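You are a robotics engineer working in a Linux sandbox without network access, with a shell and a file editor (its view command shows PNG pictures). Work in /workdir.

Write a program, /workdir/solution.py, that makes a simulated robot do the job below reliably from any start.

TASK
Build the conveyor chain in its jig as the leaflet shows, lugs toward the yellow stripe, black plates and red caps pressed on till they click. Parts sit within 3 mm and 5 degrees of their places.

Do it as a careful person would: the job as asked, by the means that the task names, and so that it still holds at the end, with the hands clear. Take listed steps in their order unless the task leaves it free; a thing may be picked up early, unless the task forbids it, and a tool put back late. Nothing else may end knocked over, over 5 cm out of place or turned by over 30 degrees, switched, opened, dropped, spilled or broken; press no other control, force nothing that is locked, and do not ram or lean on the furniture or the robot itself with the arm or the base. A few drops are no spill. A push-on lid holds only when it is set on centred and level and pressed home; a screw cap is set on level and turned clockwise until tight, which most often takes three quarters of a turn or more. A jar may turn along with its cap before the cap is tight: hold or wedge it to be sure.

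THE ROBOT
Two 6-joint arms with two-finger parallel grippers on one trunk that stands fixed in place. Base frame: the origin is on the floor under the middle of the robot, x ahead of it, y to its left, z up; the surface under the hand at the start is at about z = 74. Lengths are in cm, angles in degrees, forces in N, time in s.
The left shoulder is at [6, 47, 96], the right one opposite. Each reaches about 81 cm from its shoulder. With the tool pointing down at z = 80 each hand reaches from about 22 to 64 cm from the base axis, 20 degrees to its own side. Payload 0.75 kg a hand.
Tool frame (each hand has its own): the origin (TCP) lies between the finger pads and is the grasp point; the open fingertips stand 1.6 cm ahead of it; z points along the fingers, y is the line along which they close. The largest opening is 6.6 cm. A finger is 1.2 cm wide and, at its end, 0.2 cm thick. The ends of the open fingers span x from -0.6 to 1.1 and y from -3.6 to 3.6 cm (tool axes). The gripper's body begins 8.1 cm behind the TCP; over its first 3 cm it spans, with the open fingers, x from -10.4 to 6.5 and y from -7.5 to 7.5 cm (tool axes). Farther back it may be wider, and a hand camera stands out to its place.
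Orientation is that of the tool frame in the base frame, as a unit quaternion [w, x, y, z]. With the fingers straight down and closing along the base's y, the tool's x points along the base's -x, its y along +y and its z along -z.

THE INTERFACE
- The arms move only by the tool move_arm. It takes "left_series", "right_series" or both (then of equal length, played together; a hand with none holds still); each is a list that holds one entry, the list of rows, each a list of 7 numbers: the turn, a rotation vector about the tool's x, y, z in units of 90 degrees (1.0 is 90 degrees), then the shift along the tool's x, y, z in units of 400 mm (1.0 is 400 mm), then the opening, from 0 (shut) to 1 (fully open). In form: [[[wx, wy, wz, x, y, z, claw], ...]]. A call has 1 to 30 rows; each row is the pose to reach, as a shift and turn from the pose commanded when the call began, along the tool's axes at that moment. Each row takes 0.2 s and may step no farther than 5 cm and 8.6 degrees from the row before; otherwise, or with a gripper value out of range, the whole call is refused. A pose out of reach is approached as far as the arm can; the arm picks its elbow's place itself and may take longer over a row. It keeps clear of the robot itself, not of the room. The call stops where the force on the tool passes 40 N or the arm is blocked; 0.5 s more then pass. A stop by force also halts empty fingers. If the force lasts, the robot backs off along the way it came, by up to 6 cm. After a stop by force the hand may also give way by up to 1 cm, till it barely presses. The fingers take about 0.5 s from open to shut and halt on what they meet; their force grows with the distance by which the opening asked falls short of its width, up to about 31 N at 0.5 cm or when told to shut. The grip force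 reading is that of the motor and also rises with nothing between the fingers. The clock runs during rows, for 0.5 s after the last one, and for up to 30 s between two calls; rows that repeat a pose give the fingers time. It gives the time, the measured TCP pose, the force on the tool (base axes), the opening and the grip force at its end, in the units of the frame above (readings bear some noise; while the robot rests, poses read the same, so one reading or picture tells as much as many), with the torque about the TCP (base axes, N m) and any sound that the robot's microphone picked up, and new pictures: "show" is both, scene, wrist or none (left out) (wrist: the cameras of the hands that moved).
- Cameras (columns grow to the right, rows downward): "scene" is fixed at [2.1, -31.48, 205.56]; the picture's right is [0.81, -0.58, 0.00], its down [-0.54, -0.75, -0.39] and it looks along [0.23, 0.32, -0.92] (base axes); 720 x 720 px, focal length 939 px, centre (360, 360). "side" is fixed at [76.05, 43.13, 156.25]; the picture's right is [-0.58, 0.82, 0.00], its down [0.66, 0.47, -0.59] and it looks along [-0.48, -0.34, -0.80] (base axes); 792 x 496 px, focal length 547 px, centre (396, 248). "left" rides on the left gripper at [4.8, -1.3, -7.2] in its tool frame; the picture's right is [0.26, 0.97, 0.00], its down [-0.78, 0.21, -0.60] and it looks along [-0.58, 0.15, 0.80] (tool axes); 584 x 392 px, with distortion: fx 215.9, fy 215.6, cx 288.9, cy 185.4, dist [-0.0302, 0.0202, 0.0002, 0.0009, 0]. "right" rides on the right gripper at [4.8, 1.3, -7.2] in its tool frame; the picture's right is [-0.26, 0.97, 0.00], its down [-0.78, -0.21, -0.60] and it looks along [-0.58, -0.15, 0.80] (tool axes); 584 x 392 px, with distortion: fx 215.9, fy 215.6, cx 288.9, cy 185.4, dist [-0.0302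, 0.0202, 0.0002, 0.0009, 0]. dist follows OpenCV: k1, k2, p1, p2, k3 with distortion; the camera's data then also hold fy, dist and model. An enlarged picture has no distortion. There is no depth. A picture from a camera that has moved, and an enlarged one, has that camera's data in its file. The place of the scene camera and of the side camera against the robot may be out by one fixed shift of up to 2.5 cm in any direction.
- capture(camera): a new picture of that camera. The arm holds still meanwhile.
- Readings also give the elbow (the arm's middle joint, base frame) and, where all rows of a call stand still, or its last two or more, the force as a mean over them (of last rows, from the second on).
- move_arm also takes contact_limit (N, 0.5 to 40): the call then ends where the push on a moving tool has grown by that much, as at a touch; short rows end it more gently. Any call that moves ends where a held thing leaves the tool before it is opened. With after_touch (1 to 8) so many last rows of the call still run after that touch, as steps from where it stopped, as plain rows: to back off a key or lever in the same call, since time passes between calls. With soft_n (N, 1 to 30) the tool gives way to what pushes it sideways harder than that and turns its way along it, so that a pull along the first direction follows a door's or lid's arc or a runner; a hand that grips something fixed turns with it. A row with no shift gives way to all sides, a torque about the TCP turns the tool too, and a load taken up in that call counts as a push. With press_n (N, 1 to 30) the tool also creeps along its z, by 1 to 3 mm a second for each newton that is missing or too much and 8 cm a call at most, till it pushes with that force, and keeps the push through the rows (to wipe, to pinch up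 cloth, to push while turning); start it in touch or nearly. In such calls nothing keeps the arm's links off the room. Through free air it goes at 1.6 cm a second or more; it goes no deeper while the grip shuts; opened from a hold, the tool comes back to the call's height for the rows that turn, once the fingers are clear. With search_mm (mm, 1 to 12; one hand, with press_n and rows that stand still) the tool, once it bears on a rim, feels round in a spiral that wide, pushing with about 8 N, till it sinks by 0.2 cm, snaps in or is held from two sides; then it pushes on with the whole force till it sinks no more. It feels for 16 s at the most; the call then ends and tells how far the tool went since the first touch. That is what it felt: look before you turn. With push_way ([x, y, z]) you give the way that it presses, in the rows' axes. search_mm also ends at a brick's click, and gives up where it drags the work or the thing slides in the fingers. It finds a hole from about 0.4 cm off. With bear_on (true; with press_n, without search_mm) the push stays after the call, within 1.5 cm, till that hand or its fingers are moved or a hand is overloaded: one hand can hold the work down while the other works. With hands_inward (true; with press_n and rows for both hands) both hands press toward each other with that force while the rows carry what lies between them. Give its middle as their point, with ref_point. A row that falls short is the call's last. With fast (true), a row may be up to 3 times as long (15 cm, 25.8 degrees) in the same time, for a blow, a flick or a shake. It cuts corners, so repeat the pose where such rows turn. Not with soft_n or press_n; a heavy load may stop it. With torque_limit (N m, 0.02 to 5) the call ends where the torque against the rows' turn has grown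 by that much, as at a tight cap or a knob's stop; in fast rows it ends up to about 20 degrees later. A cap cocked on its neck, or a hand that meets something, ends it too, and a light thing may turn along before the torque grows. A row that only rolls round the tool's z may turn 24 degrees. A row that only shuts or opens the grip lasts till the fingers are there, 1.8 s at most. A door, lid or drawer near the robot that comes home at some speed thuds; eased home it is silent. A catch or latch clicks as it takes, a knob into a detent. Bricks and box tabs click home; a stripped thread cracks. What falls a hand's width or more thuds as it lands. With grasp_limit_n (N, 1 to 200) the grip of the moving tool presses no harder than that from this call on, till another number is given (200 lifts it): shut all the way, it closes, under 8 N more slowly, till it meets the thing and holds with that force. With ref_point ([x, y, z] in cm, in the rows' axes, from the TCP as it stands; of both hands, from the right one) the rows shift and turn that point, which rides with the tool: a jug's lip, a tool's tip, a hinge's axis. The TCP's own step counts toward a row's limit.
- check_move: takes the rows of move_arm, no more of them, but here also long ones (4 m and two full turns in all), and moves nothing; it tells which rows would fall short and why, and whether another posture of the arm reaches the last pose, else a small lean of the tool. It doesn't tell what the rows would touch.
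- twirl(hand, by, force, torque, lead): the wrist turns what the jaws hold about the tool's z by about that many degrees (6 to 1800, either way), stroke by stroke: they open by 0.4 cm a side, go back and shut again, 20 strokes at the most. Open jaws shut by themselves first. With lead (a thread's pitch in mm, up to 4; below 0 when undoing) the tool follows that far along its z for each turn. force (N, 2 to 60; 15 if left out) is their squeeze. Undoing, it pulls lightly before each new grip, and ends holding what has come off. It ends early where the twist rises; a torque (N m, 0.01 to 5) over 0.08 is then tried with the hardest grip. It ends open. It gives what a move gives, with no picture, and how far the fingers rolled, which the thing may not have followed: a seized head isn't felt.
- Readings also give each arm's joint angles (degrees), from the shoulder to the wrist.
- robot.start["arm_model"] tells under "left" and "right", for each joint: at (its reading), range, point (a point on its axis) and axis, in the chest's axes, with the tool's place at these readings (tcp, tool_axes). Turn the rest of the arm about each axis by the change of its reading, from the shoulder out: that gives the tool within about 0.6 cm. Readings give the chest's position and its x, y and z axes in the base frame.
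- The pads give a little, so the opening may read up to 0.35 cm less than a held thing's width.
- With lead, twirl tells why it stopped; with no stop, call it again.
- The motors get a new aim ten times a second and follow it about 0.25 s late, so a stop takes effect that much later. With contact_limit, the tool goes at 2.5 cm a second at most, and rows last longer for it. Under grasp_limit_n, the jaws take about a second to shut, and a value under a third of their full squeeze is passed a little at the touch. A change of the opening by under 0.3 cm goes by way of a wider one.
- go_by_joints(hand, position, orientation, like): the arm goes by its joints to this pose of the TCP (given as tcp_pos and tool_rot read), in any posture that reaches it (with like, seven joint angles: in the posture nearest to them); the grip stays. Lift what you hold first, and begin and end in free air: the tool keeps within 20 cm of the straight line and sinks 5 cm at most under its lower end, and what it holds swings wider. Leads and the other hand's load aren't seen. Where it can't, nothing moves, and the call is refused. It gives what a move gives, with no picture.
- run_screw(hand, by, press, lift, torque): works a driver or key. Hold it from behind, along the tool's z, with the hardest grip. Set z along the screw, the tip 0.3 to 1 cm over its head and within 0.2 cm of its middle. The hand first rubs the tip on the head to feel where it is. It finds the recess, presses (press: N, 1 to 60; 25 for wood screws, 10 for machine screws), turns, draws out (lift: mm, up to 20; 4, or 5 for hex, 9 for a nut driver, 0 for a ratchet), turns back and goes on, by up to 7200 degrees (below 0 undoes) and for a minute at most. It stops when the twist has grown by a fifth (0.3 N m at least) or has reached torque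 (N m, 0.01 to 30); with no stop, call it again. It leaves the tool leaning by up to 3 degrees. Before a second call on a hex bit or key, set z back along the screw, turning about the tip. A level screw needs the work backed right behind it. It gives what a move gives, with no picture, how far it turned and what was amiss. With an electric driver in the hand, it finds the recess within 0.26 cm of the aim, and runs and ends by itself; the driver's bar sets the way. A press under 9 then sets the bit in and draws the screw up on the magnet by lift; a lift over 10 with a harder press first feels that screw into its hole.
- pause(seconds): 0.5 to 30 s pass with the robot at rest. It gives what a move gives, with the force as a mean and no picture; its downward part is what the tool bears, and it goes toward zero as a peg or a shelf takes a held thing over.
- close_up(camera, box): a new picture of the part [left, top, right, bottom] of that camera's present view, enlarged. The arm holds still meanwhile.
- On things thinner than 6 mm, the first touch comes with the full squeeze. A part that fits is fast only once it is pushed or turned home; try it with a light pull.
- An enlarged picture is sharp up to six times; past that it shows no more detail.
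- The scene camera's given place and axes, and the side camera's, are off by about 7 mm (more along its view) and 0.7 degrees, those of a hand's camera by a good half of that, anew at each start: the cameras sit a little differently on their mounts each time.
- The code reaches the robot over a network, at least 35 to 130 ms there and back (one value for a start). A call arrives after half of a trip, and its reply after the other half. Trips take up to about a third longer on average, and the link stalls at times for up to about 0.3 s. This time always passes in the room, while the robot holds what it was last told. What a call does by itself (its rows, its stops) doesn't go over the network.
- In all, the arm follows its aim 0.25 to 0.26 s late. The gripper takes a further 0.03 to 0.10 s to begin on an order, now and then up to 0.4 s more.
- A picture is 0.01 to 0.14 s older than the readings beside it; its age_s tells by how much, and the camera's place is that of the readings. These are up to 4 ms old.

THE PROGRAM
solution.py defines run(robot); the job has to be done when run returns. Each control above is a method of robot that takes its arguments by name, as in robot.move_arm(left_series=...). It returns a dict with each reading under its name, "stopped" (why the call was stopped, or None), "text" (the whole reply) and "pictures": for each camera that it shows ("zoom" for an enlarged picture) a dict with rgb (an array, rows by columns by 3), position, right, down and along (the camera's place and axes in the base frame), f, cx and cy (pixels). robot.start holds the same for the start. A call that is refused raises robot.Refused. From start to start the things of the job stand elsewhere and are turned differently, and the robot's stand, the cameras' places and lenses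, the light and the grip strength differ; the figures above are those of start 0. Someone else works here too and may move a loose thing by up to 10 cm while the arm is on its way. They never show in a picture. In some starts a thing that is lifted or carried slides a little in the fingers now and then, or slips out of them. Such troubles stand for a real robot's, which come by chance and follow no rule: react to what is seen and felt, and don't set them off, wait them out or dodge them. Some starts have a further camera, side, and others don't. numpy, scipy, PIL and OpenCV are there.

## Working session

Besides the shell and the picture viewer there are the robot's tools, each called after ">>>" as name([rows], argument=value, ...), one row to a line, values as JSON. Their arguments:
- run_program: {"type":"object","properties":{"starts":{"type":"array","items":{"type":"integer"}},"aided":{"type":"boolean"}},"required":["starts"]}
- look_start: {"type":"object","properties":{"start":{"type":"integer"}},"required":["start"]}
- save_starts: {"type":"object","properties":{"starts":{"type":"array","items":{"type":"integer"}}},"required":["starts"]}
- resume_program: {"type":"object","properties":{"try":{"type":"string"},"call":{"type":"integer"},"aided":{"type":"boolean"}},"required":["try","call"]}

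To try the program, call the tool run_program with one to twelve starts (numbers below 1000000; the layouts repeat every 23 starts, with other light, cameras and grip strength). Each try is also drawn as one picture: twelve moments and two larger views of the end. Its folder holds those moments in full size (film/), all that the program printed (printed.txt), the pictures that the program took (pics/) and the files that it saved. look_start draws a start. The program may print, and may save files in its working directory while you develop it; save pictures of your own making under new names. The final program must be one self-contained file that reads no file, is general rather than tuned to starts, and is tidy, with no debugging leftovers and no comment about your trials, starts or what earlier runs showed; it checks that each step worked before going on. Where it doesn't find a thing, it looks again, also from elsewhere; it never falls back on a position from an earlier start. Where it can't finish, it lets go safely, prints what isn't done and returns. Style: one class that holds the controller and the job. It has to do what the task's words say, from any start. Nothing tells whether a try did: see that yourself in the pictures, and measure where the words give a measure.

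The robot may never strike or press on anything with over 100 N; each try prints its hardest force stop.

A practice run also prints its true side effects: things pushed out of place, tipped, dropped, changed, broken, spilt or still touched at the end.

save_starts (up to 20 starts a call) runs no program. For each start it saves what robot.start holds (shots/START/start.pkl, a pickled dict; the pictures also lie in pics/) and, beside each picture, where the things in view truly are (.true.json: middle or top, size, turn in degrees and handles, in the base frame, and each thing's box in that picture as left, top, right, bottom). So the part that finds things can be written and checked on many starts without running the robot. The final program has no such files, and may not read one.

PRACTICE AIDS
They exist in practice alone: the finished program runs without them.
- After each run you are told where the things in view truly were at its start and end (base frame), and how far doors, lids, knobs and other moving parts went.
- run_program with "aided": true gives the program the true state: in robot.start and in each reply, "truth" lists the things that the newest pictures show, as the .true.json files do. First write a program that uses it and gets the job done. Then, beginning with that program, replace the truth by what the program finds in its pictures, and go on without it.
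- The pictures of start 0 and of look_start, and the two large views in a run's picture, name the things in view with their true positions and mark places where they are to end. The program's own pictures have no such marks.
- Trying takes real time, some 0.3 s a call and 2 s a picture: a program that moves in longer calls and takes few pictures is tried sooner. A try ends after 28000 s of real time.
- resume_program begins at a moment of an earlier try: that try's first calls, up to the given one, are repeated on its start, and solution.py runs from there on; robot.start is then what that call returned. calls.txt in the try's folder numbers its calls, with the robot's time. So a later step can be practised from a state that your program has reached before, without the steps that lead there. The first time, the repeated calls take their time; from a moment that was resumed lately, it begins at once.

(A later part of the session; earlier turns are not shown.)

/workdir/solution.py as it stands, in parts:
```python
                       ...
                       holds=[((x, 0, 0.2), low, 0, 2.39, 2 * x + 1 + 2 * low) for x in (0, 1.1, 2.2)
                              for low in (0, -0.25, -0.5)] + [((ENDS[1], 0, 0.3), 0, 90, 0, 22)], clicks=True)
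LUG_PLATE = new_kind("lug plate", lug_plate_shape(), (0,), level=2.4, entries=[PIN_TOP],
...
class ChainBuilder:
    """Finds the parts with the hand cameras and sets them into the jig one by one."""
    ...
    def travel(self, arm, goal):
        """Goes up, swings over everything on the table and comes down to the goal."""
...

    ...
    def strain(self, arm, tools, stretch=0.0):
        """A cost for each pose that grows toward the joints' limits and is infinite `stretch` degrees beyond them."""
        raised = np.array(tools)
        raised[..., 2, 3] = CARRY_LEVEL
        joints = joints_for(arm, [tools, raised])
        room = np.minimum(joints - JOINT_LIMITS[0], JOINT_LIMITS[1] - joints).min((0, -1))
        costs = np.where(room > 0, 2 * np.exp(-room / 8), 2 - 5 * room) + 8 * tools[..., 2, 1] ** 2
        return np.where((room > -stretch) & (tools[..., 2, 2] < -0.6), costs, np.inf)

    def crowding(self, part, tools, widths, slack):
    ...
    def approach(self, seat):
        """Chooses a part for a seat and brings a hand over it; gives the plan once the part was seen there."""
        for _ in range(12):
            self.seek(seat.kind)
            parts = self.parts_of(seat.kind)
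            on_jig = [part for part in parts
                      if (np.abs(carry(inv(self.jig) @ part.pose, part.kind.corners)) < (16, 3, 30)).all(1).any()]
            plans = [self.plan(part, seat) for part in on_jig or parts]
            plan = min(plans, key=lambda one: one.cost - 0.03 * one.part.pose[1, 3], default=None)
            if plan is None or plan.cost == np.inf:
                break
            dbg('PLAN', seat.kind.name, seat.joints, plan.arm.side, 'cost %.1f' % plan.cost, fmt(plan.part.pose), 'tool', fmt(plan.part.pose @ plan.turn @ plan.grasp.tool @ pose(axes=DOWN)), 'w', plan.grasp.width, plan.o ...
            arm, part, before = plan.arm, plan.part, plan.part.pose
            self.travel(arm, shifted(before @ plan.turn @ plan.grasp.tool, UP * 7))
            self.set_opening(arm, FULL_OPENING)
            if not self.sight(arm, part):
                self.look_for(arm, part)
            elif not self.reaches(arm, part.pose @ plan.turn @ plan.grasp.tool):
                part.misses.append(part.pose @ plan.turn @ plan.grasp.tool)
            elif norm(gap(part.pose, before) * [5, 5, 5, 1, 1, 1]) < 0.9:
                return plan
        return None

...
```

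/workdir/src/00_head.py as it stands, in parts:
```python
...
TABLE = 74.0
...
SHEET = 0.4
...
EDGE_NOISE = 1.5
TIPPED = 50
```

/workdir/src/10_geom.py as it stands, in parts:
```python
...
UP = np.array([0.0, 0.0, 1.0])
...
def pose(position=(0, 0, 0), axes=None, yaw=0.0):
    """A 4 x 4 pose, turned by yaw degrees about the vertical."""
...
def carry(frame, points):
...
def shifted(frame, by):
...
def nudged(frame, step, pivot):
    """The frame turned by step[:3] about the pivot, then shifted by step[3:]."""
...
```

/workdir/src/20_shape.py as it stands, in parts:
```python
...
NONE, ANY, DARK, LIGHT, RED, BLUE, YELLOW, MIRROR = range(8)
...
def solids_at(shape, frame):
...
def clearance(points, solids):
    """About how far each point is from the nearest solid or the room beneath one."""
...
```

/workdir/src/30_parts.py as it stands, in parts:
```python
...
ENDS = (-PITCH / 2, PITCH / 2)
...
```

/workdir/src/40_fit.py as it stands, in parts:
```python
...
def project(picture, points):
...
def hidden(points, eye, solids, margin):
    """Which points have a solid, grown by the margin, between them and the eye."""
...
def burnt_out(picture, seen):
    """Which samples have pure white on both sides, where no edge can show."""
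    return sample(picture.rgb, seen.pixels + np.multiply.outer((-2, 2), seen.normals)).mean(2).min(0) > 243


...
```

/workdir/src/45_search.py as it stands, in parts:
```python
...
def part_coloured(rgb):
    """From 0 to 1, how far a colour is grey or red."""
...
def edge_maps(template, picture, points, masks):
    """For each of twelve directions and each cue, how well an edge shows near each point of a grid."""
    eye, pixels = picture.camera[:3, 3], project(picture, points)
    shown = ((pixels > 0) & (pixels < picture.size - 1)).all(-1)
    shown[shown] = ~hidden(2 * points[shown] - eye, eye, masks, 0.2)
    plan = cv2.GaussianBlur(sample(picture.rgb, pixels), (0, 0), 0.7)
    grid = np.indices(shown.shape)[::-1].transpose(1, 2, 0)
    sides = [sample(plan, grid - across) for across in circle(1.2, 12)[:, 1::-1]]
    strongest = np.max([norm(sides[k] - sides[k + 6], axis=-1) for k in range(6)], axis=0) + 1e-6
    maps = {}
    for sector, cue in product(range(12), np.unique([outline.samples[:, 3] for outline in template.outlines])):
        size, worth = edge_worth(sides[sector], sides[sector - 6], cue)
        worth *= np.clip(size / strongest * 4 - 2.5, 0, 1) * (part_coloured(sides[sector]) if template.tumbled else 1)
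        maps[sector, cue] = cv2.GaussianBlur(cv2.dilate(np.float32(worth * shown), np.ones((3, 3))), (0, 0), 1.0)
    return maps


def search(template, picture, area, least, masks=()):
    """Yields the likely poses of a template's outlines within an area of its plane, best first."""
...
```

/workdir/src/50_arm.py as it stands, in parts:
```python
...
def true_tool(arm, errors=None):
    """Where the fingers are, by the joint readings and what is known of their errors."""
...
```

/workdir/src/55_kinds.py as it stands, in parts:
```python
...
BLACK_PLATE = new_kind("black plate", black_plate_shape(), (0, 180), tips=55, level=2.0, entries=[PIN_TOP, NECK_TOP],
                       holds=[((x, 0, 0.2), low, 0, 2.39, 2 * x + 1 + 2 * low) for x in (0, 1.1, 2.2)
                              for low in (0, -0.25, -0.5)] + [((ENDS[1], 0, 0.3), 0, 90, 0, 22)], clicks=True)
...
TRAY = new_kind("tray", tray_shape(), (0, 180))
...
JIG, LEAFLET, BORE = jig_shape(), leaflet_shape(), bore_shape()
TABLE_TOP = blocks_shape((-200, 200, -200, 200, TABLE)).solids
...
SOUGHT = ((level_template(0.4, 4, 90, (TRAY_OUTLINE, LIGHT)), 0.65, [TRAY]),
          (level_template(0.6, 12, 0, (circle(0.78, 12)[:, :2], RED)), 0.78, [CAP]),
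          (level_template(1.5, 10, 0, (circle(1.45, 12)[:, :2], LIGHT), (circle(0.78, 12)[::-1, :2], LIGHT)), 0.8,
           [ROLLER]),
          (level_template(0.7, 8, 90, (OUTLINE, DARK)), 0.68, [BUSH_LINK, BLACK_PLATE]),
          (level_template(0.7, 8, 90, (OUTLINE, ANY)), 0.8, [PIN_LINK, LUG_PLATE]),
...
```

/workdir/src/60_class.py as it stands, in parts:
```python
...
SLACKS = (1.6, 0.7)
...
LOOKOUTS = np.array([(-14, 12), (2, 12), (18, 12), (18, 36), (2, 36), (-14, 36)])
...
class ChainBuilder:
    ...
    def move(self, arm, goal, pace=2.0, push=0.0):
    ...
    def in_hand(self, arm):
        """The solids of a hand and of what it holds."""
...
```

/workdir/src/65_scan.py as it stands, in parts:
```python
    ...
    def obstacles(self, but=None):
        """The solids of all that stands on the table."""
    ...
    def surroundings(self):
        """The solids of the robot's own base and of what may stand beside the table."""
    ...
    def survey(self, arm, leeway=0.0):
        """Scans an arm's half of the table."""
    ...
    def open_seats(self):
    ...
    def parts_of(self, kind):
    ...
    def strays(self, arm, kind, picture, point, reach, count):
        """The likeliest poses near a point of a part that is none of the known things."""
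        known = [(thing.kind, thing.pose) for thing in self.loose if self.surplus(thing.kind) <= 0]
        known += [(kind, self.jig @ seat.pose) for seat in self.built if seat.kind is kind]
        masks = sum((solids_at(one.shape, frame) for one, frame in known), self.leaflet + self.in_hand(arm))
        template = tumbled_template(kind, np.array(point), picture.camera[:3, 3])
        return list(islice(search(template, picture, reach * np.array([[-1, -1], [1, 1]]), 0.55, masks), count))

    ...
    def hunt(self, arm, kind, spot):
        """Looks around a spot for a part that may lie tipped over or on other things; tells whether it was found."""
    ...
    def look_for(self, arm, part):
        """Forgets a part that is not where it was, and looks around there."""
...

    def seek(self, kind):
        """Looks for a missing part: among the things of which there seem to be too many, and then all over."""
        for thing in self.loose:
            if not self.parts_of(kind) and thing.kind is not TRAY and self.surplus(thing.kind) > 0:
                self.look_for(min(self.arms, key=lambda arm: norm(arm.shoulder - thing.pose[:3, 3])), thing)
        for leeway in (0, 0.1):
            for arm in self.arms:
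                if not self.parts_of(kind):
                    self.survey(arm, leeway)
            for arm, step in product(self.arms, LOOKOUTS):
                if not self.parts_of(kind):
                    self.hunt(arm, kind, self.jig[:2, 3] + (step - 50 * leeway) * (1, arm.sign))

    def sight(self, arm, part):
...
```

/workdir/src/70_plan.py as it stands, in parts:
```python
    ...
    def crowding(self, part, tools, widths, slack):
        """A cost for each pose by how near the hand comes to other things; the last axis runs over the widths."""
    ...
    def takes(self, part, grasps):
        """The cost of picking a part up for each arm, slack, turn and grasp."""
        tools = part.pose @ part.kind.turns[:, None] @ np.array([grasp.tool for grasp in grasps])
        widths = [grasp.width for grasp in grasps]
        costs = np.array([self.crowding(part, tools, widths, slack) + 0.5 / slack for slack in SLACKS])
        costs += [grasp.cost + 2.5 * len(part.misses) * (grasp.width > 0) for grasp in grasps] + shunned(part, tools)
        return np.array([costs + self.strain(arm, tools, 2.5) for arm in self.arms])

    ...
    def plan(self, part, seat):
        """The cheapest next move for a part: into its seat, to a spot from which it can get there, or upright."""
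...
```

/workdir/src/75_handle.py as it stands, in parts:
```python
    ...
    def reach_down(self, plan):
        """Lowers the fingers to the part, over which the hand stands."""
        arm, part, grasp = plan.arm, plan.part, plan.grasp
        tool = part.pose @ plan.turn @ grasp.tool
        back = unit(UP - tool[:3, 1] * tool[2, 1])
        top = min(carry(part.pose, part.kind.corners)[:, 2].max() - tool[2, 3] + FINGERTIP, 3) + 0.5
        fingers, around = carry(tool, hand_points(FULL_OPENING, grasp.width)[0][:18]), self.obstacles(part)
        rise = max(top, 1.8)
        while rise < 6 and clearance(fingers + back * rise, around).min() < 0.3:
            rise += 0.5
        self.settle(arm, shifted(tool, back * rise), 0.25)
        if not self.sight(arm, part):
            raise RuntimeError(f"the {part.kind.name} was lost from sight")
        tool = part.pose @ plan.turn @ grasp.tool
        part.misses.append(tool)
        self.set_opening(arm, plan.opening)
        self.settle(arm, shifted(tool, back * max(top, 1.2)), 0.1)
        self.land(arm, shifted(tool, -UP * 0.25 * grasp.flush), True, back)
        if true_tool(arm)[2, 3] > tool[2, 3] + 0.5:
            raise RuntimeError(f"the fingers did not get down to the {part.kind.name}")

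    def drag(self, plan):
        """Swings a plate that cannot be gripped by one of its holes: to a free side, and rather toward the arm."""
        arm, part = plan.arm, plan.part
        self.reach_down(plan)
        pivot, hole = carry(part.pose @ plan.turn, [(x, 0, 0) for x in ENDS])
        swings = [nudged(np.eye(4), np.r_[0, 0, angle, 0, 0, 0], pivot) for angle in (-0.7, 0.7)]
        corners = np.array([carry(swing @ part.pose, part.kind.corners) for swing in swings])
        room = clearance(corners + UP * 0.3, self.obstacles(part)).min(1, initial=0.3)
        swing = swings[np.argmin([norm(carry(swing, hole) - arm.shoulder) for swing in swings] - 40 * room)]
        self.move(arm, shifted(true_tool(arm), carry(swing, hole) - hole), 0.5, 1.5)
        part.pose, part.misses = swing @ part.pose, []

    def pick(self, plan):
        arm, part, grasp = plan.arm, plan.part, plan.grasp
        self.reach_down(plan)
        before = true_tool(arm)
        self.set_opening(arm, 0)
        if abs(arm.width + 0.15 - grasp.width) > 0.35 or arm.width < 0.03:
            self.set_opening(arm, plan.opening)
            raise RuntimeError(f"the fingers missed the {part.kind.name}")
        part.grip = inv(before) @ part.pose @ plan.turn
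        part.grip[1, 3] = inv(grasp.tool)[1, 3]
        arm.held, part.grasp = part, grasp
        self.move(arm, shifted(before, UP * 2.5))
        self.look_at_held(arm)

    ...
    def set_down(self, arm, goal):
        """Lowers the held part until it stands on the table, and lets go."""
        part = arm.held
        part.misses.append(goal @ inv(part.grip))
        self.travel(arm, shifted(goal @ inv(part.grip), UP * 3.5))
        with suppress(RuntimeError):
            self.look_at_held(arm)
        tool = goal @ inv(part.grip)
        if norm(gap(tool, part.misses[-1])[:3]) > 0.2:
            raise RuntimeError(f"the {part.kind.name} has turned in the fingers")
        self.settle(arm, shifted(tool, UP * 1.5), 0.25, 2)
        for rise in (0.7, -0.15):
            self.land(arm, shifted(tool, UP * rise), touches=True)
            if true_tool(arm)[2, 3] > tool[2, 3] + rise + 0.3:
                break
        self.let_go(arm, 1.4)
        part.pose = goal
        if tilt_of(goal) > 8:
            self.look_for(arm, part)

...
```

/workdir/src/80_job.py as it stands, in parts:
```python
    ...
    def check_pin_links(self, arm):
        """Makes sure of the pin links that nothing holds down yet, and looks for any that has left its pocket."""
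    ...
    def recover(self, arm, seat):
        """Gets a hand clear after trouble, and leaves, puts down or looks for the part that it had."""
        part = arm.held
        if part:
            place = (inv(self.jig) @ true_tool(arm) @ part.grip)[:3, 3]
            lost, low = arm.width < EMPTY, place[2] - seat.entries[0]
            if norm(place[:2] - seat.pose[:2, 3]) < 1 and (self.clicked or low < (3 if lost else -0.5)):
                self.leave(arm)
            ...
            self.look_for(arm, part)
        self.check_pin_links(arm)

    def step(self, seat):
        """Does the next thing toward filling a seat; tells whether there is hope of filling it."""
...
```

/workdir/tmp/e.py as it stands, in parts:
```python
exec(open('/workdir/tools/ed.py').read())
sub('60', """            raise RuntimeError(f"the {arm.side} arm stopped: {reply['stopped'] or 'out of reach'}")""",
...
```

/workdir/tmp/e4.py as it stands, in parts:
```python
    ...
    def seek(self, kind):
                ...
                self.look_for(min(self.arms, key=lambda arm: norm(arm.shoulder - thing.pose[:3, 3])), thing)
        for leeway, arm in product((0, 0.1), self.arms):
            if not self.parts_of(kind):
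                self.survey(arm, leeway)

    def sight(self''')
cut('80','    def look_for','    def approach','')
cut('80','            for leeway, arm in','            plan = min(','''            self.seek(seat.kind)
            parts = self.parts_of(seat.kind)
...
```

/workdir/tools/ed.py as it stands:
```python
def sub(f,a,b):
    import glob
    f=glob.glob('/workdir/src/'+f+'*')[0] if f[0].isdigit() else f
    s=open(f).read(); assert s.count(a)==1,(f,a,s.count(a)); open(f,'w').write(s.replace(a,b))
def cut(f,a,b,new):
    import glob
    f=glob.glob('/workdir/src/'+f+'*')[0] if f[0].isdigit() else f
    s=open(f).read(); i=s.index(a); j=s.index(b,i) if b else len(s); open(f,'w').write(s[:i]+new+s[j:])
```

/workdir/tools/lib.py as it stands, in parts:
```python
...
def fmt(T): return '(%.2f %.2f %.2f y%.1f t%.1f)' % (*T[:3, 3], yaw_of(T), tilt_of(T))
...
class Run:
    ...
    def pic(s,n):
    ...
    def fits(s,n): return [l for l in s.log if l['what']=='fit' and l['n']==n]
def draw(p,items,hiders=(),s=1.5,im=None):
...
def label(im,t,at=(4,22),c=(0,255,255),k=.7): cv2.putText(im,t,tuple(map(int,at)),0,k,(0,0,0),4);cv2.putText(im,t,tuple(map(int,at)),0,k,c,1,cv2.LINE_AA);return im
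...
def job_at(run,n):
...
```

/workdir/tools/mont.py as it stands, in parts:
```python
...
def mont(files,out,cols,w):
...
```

View /workdir/tmp/a.jpg

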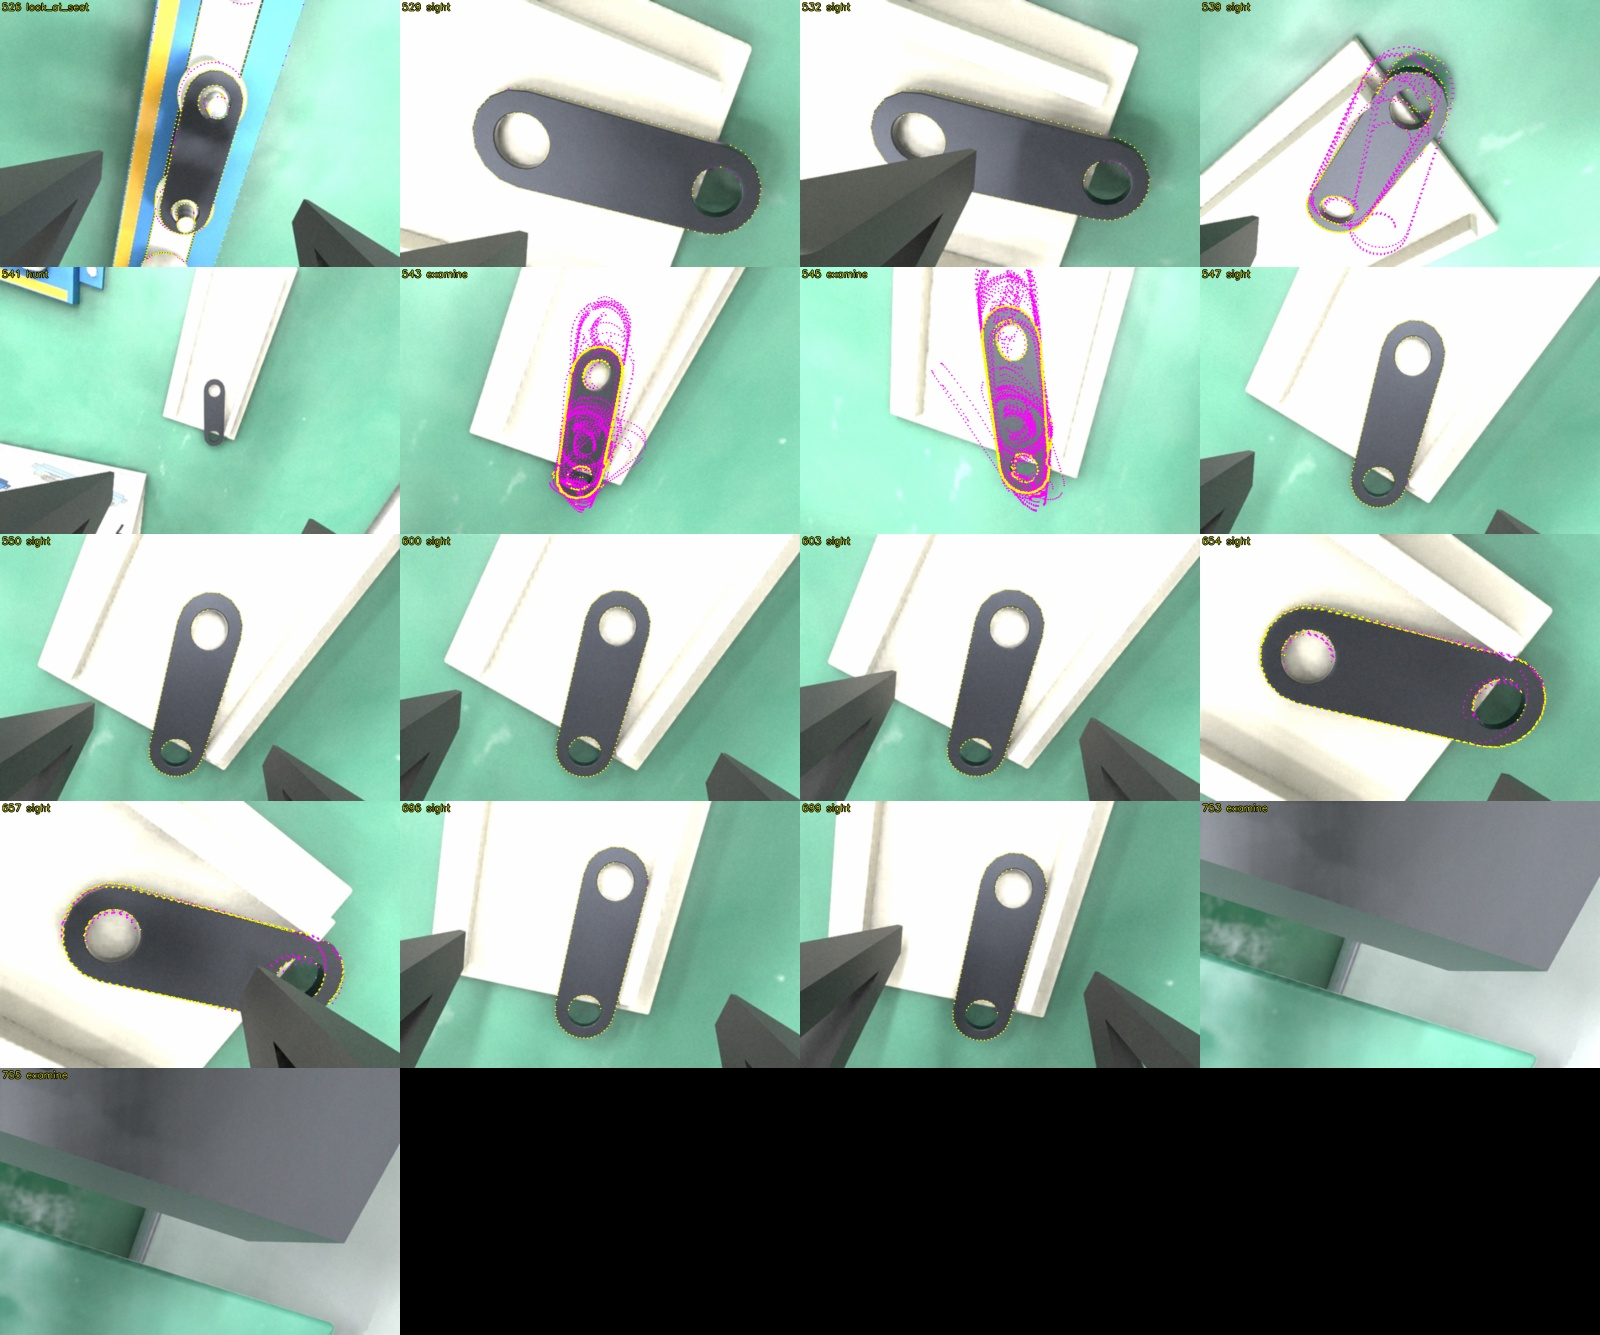

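```bash
cd /workdir; cat > tmp/t6.py <<'E'
exec(open('/workdir/tools/lib.py').read())
ims=[]
for name,jig,pts,lim in (('035:163',(42.2,9.66),[(46.2,-18.5,75)],700),('035:174',(47.2,4.66),[(48.1,-25.1,75.6),(55.6,-24.4,75.6)],735),('035:175',(47.2,4.66),[(32.6,-14.5,74.8),(59.6,-10.1,74.8)],50)):
    R=Run(name); J=list(R.pics.values())[-1]['jig']; T=J@inv(pose((*jig,76),yaw=-90)); k=0
    for n,l in R.pics.items():
        if l['side']!='right' or n>lim or l['who'].split('<')[0] not in ('identify','scan','examine'): continue
        p=R.pic(n); c=carry(T,pts); px=project(p,c)
        ok=((px>20)&(px<p.size-20)).all(1)
        if ok.any():
            fs=[f for f in R.fits(n) if f['name'][:3] in('lug','rol') and f['count']>30]
            b=max(fs,key=merit) if fs else None
            print(name,n,l['who'].split('<')[0],ok*1,b and '%s %.2f %d'%(fmt(inv(T)@b['pose']),b['score'],b['count']))
            if k<4 and (b or k<2): ims.append(label(draw(p,[]),'%d'%n));k+=1
mont(ims,'tmp/a.jpg',4,420)
E
python3 tmp/t6.py | grep -v "examine.*None"
```

```text
035:163 40 scan [1] None
035:163 44 scan [1] None
035:163 49 scan [1] None
035:163 50 identify [1] None
035:163 647 scan [1] None
035:163 649 scan [1] None
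035:163 653 scan [1] None
035:174 24 scan [1 1] None
035:174 28 scan [0 1] None
035:174 33 scan [0 1] None
035:174 35 scan [1 1] None
035:174 36 identify [1 1] None
035:174 38 scan [1 0] None
035:174 464 scan [1 1] None
035:174 466 scan [0 1] None
035:174 468 scan [0 1] None
035:174 470 scan [1 1] None
035:174 472 scan [1 0] None
035:174 720 scan [1 1] None
035:174 722 scan [0 1] None
035:174 724 scan [0 1] None
035:174 726 scan [1 1] None
035:174 728 scan [1 0] None
035:175 21 scan [1 0] None
035:175 24 scan [0 1] None
035:175 25 identify [0 1] None
035:175 27 scan [0 1] None
035:175 36 scan [1 0] None
```

View /workdir/tmp/a.jpg

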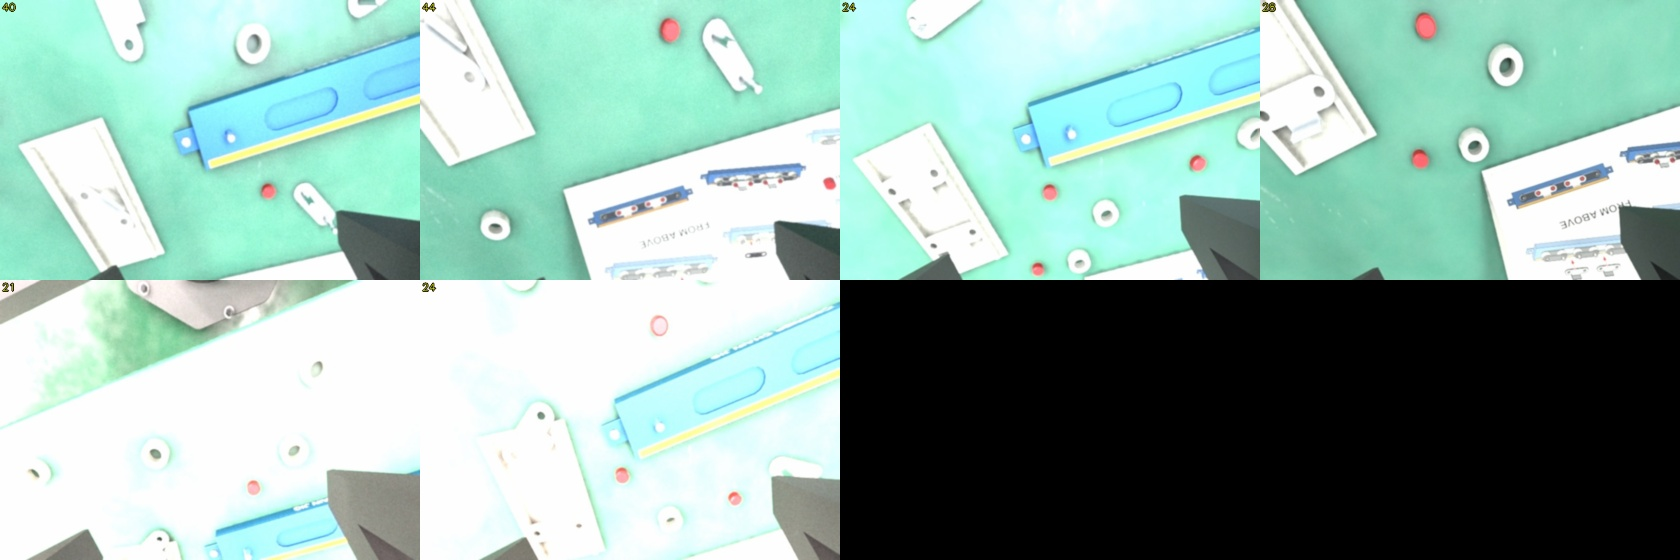

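```bash
cd /workdir; python3 - <<'E'
exec(open('/workdir/tools/ed.py').read())
sub('00',"TIPPED = 50\n","BURNT_OUT = 243\nTIPPED = 50\n")
sub('40',".min(0) > 243",".min(0) > BURNT_OUT")
sub('45',"""        worth *= np.clip(size / strongest * 4 - 2.5, 0, 1) * (part_coloured(sides[sector]) if template.tumbled else 1)
""","""        worth *= np.clip(size / strongest * 4 - 2.5, 0, 1)
        if template.tumbled:
            worth *= part_coloured(sides[sector])
        elif cue == ANY:
            worth = np.maximum(worth, 0.5 * (plan.mean(2) > BURNT_OUT))
""")
E
cat > tmp/t7.py <<'E'
exec(open('/workdir/tools/lib.py').read())
def best(tpl,p,area):
    out=[]
    g=search(tpl,p,area,0.5)
    for q in islice(g,12): out.append((float(g.gi_frame.f_locals['best'].max()),q))
    return out
for name,jig,pts,lim in (('035:163',(42.2,9.66),[(46.2,-18.5,75)],700),('035:174',(47.2,4.66),[(48.1,-25.1,75.6),(55.6,-24.4,75.6)],500),('034:175',(47.2,4.66),[(44.5,-20.5,75),(55,-23.3,75.6)],50)):
    R=Run(name); J=list(R.pics.values())[-1]['jig']; T=J@inv(pose((*jig,76),yaw=-90)); k=0
    job=job_at(name,200)
    for n,l in R.pics.items():
        if l['side']!='right' or n>lim or l['who'].split('<')[0] not in ('scan',): continue
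        p=R.pic(n); c=carry(T,pts); px=project(p,c)
        ok=((px>20)&(px<p.size-20)).all(1)
        if ok.any():
            s=''
            for tpl in (SOUGHT[4][0],SOUGHT[5][0]):
                B=best(tpl,p,c.mean(0)[:2]+np.array([[-13,-13],[13,13]]))
                B=[(v,q) for v,q in B if not hidden(q[None,:3,3]+UP*2,p.camera[:3,3],job.leaflet+solids_at(JIG,J),.3)[0]]
                s+=' | '+' '.join('%.2f%s'%(v,'*' if norm(c[:,:2]-q[:2,3],axis=1).min()<1.6 else '') for v,q in B[:6])
            print(name,n,ok*1,s)
E
python3 tmp/t7.py
```

```text
035:163 40 [1]  | 0.77 0.74 0.73 0.73 0.71 0.71 | 0.71* 0.68 0.67 0.66 0.65 0.65
035:163 44 [1]  | 0.75 0.75 0.73 0.72 0.65 0.63 | 0.66 0.64 0.64 0.63 0.63 0.61
035:163 49 [1]  | 0.74 0.73 0.72 0.71 0.70 0.70 | 0.67 0.67 0.66 0.63 0.63 0.62
035:163 647 [1]  | 0.78 0.75 0.75 0.74 0.73 0.72 | 0.73* 0.69 0.69 0.68 0.66 0.66
035:163 649 [1]  | 0.76 0.76 0.74 0.72 0.66 0.66 | 0.71 0.66 0.66 0.66 0.65 0.62
035:163 653 [1]  | 0.75 0.75 0.72 0.72 0.71 0.71 | 0.68 0.67 0.67 0.65* 0.64 0.64
035:174 24 [1 1]  | 0.78 0.74 0.72 0.72 0.71* 0.71 | 0.78* 0.78* 0.74 0.73 0.69 0.67
035:174 28 [0 1]  | 0.78 0.74 0.73 0.70* 0.70 0.66 | 0.77* 0.75 0.71 0.70 0.69 0.67
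035:174 33 [0 1]  | 0.75 0.70 0.70 0.67 0.61* 0.59 | 0.71* 0.67 0.67 0.63 0.60 0.54
035:174 35 [1 1]  | 0.75 0.74 0.73 0.71 0.70 0.69 | 0.75* 0.74* 0.70 0.69 0.67 0.66
035:174 38 [1 0]  | 0.74 0.70* 0.69 0.69 0.68 0.67 | 0.76* 0.68 0.65 0.65 0.64 0.63
035:174 464 [1 1]  | 0.76 0.76* 0.75 0.75 0.74 0.74 | 0.83* 0.81* 0.75 0.75 0.72 0.72
035:174 466 [0 1]  | 0.77 0.74 0.71 0.71 0.69 0.69* | 0.74* 0.71 0.69 0.68 0.66 0.62
035:174 468 [0 1]  | 0.74 0.70 0.70 0.67 0.60* 0.60 | 0.69* 0.66 0.66 0.63 0.58 0.53*
035:174 470 [1 1]  | 0.73 0.73 0.71 0.71 0.70 0.70 | 0.74* 0.74* 0.70 0.69 0.67 0.66
035:174 472 [1 0]  | 0.76 0.72 0.71 0.71* 0.71 0.70 | 0.77* 0.69 0.66 0.66 0.64 0.64
034:175 27 [1 1]  | 0.79* 0.77 0.75 0.74 0.74* 0.74 | 0.86* 0.80* 0.74 0.72 0.72 0.71
034:175 36 [0 1]  | 0.75 0.73 0.73 0.70* 0.69 0.69 | 0.79* 0.72 0.68 0.68 0.67 0.67
034:175 38 [0 1]  | 0.71 0.71 0.71 0.70* 0.67 0.66* | 0.77* 0.69 0.67 0.67 0.64 0.61
034:175 41 [1 1]  | 0.74* 0.73 0.71 0.70 0.70 0.70 | 0.77* 0.72 0.71* 0.68* 0.67 0.67*
034:175 43 [1 0]  | 0.74 0.72* 0.68 0.67 0.62 0.61 | 0.65 0.63 0.61 0.57* 0.57 0.56
```

```bash
cd /workdir; python3 - <<'E'
exec(open('/workdir/tools/ed.py').read())
sub('70',"""        costs = np.array([self.crowding(part, tools, widths, slack) + 0.5 / slack for slack in SLACKS])
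""","""        floors = TABLE_TOP + [solids_at(TRAY.shape, tray.pose)[0] for tray in self.parts_of(TRAY)]
        raised = shifted(tools, -UP * min(clearance(part.pose[:3, 3], floors), 0))
        costs = np.array([self.crowding(part, raised, widths, slack) + 0.5 / slack for slack in SLACKS])
""")
cut('75',"    def drag(self, plan):","    def pick(self, plan):",'''    def drag(self, plan):
        """Swings or pulls a plate that cannot be gripped by one of its holes, into the open and toward the arm."""
        arm, part = plan.arm, plan.part
        self.reach_down(plan)
        pivot, hole = carry(part.pose @ plan.turn, [(x, 0, 0) for x in ENDS])
        moves = [nudged(np.eye(4), np.r_[0, 0, angle, 0, 0, 0], pivot) for angle in (-0.7, -0.3, 0.3, 0.7)]
        moves.append(pose((hole - pivot) * (0.6, 0.6, 0)))
        ways = np.linspace(hole, [carry(move, hole) for move in moves], 6)
        walls = [solid for solid in self.obstacles(part) if solid[1][:, 2].max() > TABLE + SHEET + 0.05]
        costs = norm(ways[-1] - arm.shoulder, axis=1) + 10 * np.exp(-2 * clearance(ways - UP, walls)).sum(0)
        self.move(arm, shifted(true_tool(arm), ways[-1, costs.argmin()] - hole), 0.5, 1.5)
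        part.pose, part.misses = moves[costs.argmin()] @ part.pose, []
        self.check_trays(arm, hole)

''')
sub('65',"    def seek(self, kind):",'''    def check_trays(self, arm, point):
        """Looks again at the trays that a hand may have shifted while it was at a point."""
        for tray in self.parts_of(TRAY):
            if norm(tray.pose[:3, 3] - point) < 12:
                self.look_for(arm, tray)

    def seek(self, kind):''')
sub('65',"""        for leeway in (0, 0.1):
            for arm in self.arms:
                if not self.parts_of(kind):
                    self.survey(arm, leeway)
            for arm, step in product(self.arms, LOOKOUTS):
                if not self.parts_of(kind):
                    self.hunt(arm, kind, self.jig[:2, 3] + (step - 50 * leeway) * (1, arm.sign))
""","""        for leeway, arm in product((0, 0.1), self.arms):
            if not self.parts_of(kind):
                self.survey(arm, leeway)
        for back, arm, step in product((0, 5), self.arms, LOOKOUTS):
            if not self.parts_of(kind):
                self.hunt(arm, kind, self.jig[:2, 3] + (step - back) * (1, arm.sign))
""")
sub('65',"""        masks = sum((solids_at(one.shape, frame) for one, frame in known), self.leaflet + self.in_hand(arm))
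""","""        masks = self.leaflet + self.surroundings() + self.in_hand(arm)
        masks += [solid for one, frame in known for solid in solids_at(one.shape, frame)]
""")
sub('80',"""        part = arm.held
        if part:
            place""","""        part, point = arm.held, true_tool(arm)[:3, 3]
        if part:
            place""")
sub('80',"""        self.check_pin_links(arm)

""","""        self.check_trays(arm, point)
        self.check_pin_links(arm)

""")
E
cat > tmp/t8.py <<'E'
exec(open('/workdir/tools/lib.py').read())
import re
for f in sorted(glob.glob('runs/03[2-5]*/log.txt')):
    name=f[5:-8].replace('_start',':')
    L=[l for l in open(f) if re.search('PLAN|TROUBLE|SEATED',l)]
    out=[]
    for a,b in zip(L,L[1:]+['']):
        m=re.search(r'\[(\d+)\] PLAN (\w+ ?\w*) \[.*cost ([\d.]+).* w ([\d.]+) [\d.]+ (\w+)',a)
        if m and (float(m[3])>9 or 'did not get' in b) and m[2].startswith('black') and len(out)<4:
            try: job=job_at(name,int(m[1]))
            except Exception as e: continue
            seat=job.open_seats()[0]
            P=min([job.plan(p,seat) for p in job.parts_of(BLACK_PLATE)],key=lambda p:p.cost,default=None)
            if not P: continue
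            G=BLACK_PLATE.grasps
            for g in G: g.cost-=100*(g.width==0)
            H=job.plan(P.part,seat)
            for g in G: g.cost+=100*(g.width==0)
            out.append('%s%s:%s->%.1f%s'%(m[3], '' if m[5]=='True' else '>','X' if 'TROUBLE' in b else 'ok' if 'SEATED' in b else 'p',P.cost,'H'*(P.grasp.width==0)))
    if out: print(name,' '.join(out))
E
python3 tmp/t8.py
```

```text
Still running in the background as job /tmp/bash_jobs.1000/488944b7af9f (pid 11276).
```

```bash
cat /tmp/bash_jobs.1000/488944b7af9f/stdout /tmp/bash_jobs.1000/488944b7af9f/stderr; top -bn1 | head -12
```

```text
top - 13:30:33 up 16:19,  0 users,  load average: 1.00, 0.94, 1.00
Tasks: 75 total, 2 running, 73 sleep, 0 d-sleep, 0 stopped, 0 zombie
%Cpu(s): 48.8 us,  2.4 sy,  0.0 ni, 48.8 id,  0.0 wa,  0.0 hi,  0.0 si,  0.0 st 
MiB Mem :   3987.2 total,   3421.0 free,    476.5 used,    427.5 buff/cache     
MiB Swap:      0.0 total,      0.0 free,      0.0 used.   3510.8 avail Mem 

  PID USER      PR  NI    VIRT    RES    SHR S  %CPU  %MEM     TIME+ COMMAND
11280 agent     20   0  484584  97944  46424 R  97.5   2.4  10:11.21 python3.13
    1 root      10 -10   67700  14392   9952 S   0.0   0.4   6:21.05 process_a+
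    2 root      20   0       0      0      0 S   0.0   0.0   0:00.01 kthreadd
    3 root      20   0       0      0      0 S   0.0   0.0   0:00.00 pool_work+
    4 root       0 -20       0      0      0 I   0.0   0.0   0:00.00 kworker/R+
```

```bash
cat /tmp/bash_jobs.1000/488944b7af9f/stdout /tmp/bash_jobs.1000/488944b7af9f/stderr
```

```text
032:116 14.4>:p->13.8 16.9>:p->14.0
032:118 15.2:ok->4.8
032:123 13.8:ok->5.7
032:127 24.0:ok->5.5
032:131 18.9:X->18.9 18.7:ok->21.2
032:134 25.6>:p->10.5
033:139 12.6>:p->11.9
033:146 16.2:ok->5.7
033:153 12.2:ok->2.6 17.6:ok->8.8
033:154 16.3:X->16.3 16.0:X->18.5 19.5:X->24.5 19.9:X->27.4
033:155 10.3>:p->10.3
034:154 18.9:X->18.9 17.7:X->17.7 25.0:ok->25.0
034:164 15.3:ok->4.7
034:171 14.3:ok->14.3
034:172 9.2:ok->9.2
034:173 15.4:ok->5.8
034:179 29.7>:p->29.7H 26.1:ok->2.4
034:180 26.5>:p->10.9
035:162 14.4>:p->14.3 15.7>:p->15.1
035:177 17.1:X->17.1 19.9:X->19.9 27.8:X->27.8 24.6:X->24.6
035:180 33.7>:p->10.4 13.9>:p->12.8 14.2>:X->12.8 12.0:X->11.8
```

```bash
cd /workdir; python3 - <<'E'
exec(open('/workdir/tools/ed.py').read())
sub('55',"0, 90, 0, 22)]","0, 90, 0, 10)]")
sub('70',"""        return np.where((room > -stretch) & (tools[..., 2, 2] < -0.6), costs, np.inf)
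""","""        wrist_aside = np.abs(tools[..., 1, 3] - arm.lengths[4] * tools[..., 1, 2])
        return np.where((room > -stretch) & (tools[..., 2, 2] < -0.6) & (wrist_aside < 62), costs, np.inf)
""")
sub('80',"""            self.travel(arm, shifted(before @ plan.turn @ plan.grasp.tool, UP * 7))
""","""            # The grasp counts as missed unless the hand gets over it.
            part.misses.append(before @ plan.turn @ plan.grasp.tool)
            self.travel(arm, shifted(part.misses[-1], UP * 7))
            part.misses.pop()
""")
E
cat > tmp/bright.py <<'E'
# practice: overexpose the right camera's pictures in some starts
_np_ = new_picture
def new_picture(shot, camera):
    if STATE.get('side') == 'right':
        if 'gain' not in STATE:
            STATE['gain'] = max(1, 215 / np.percentile(shot['rgb'][..., 1], 60)); print('gain', STATE['gain'])
        shot = dict(shot); shot['rgb'] = np.clip(shot['rgb'] * STATE['gain'] + np.random.normal(0, 1.0, shot['rgb'].shape), 0, 255).astype(np.uint8)
        cv2.imwrite('p%d.jpg' % STATE['n'], shot['rgb'][..., ::-1], [1, 95])
    return _np_(shot, camera)
_sn_ = ChainBuilder.snap
def _snap(self, arm, box):
    STATE['side'] = arm.side; return _sn_(self, arm, box)
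ChainBuilder.snap = _snap
E
python3 - <<'E'
exec(open('/workdir/tools/lib.py').read())
print(job_at('035:163',200).arms[0].lengths)
E
./mk tmp/bright.py; python3 -c "import ast;ast.parse(open('solution.py').read())"
```

```text
(0, np.float64(30.58371135097897), np.float64(29.99792492823462), 0, np.float64(19.97218315557916), 0)
```

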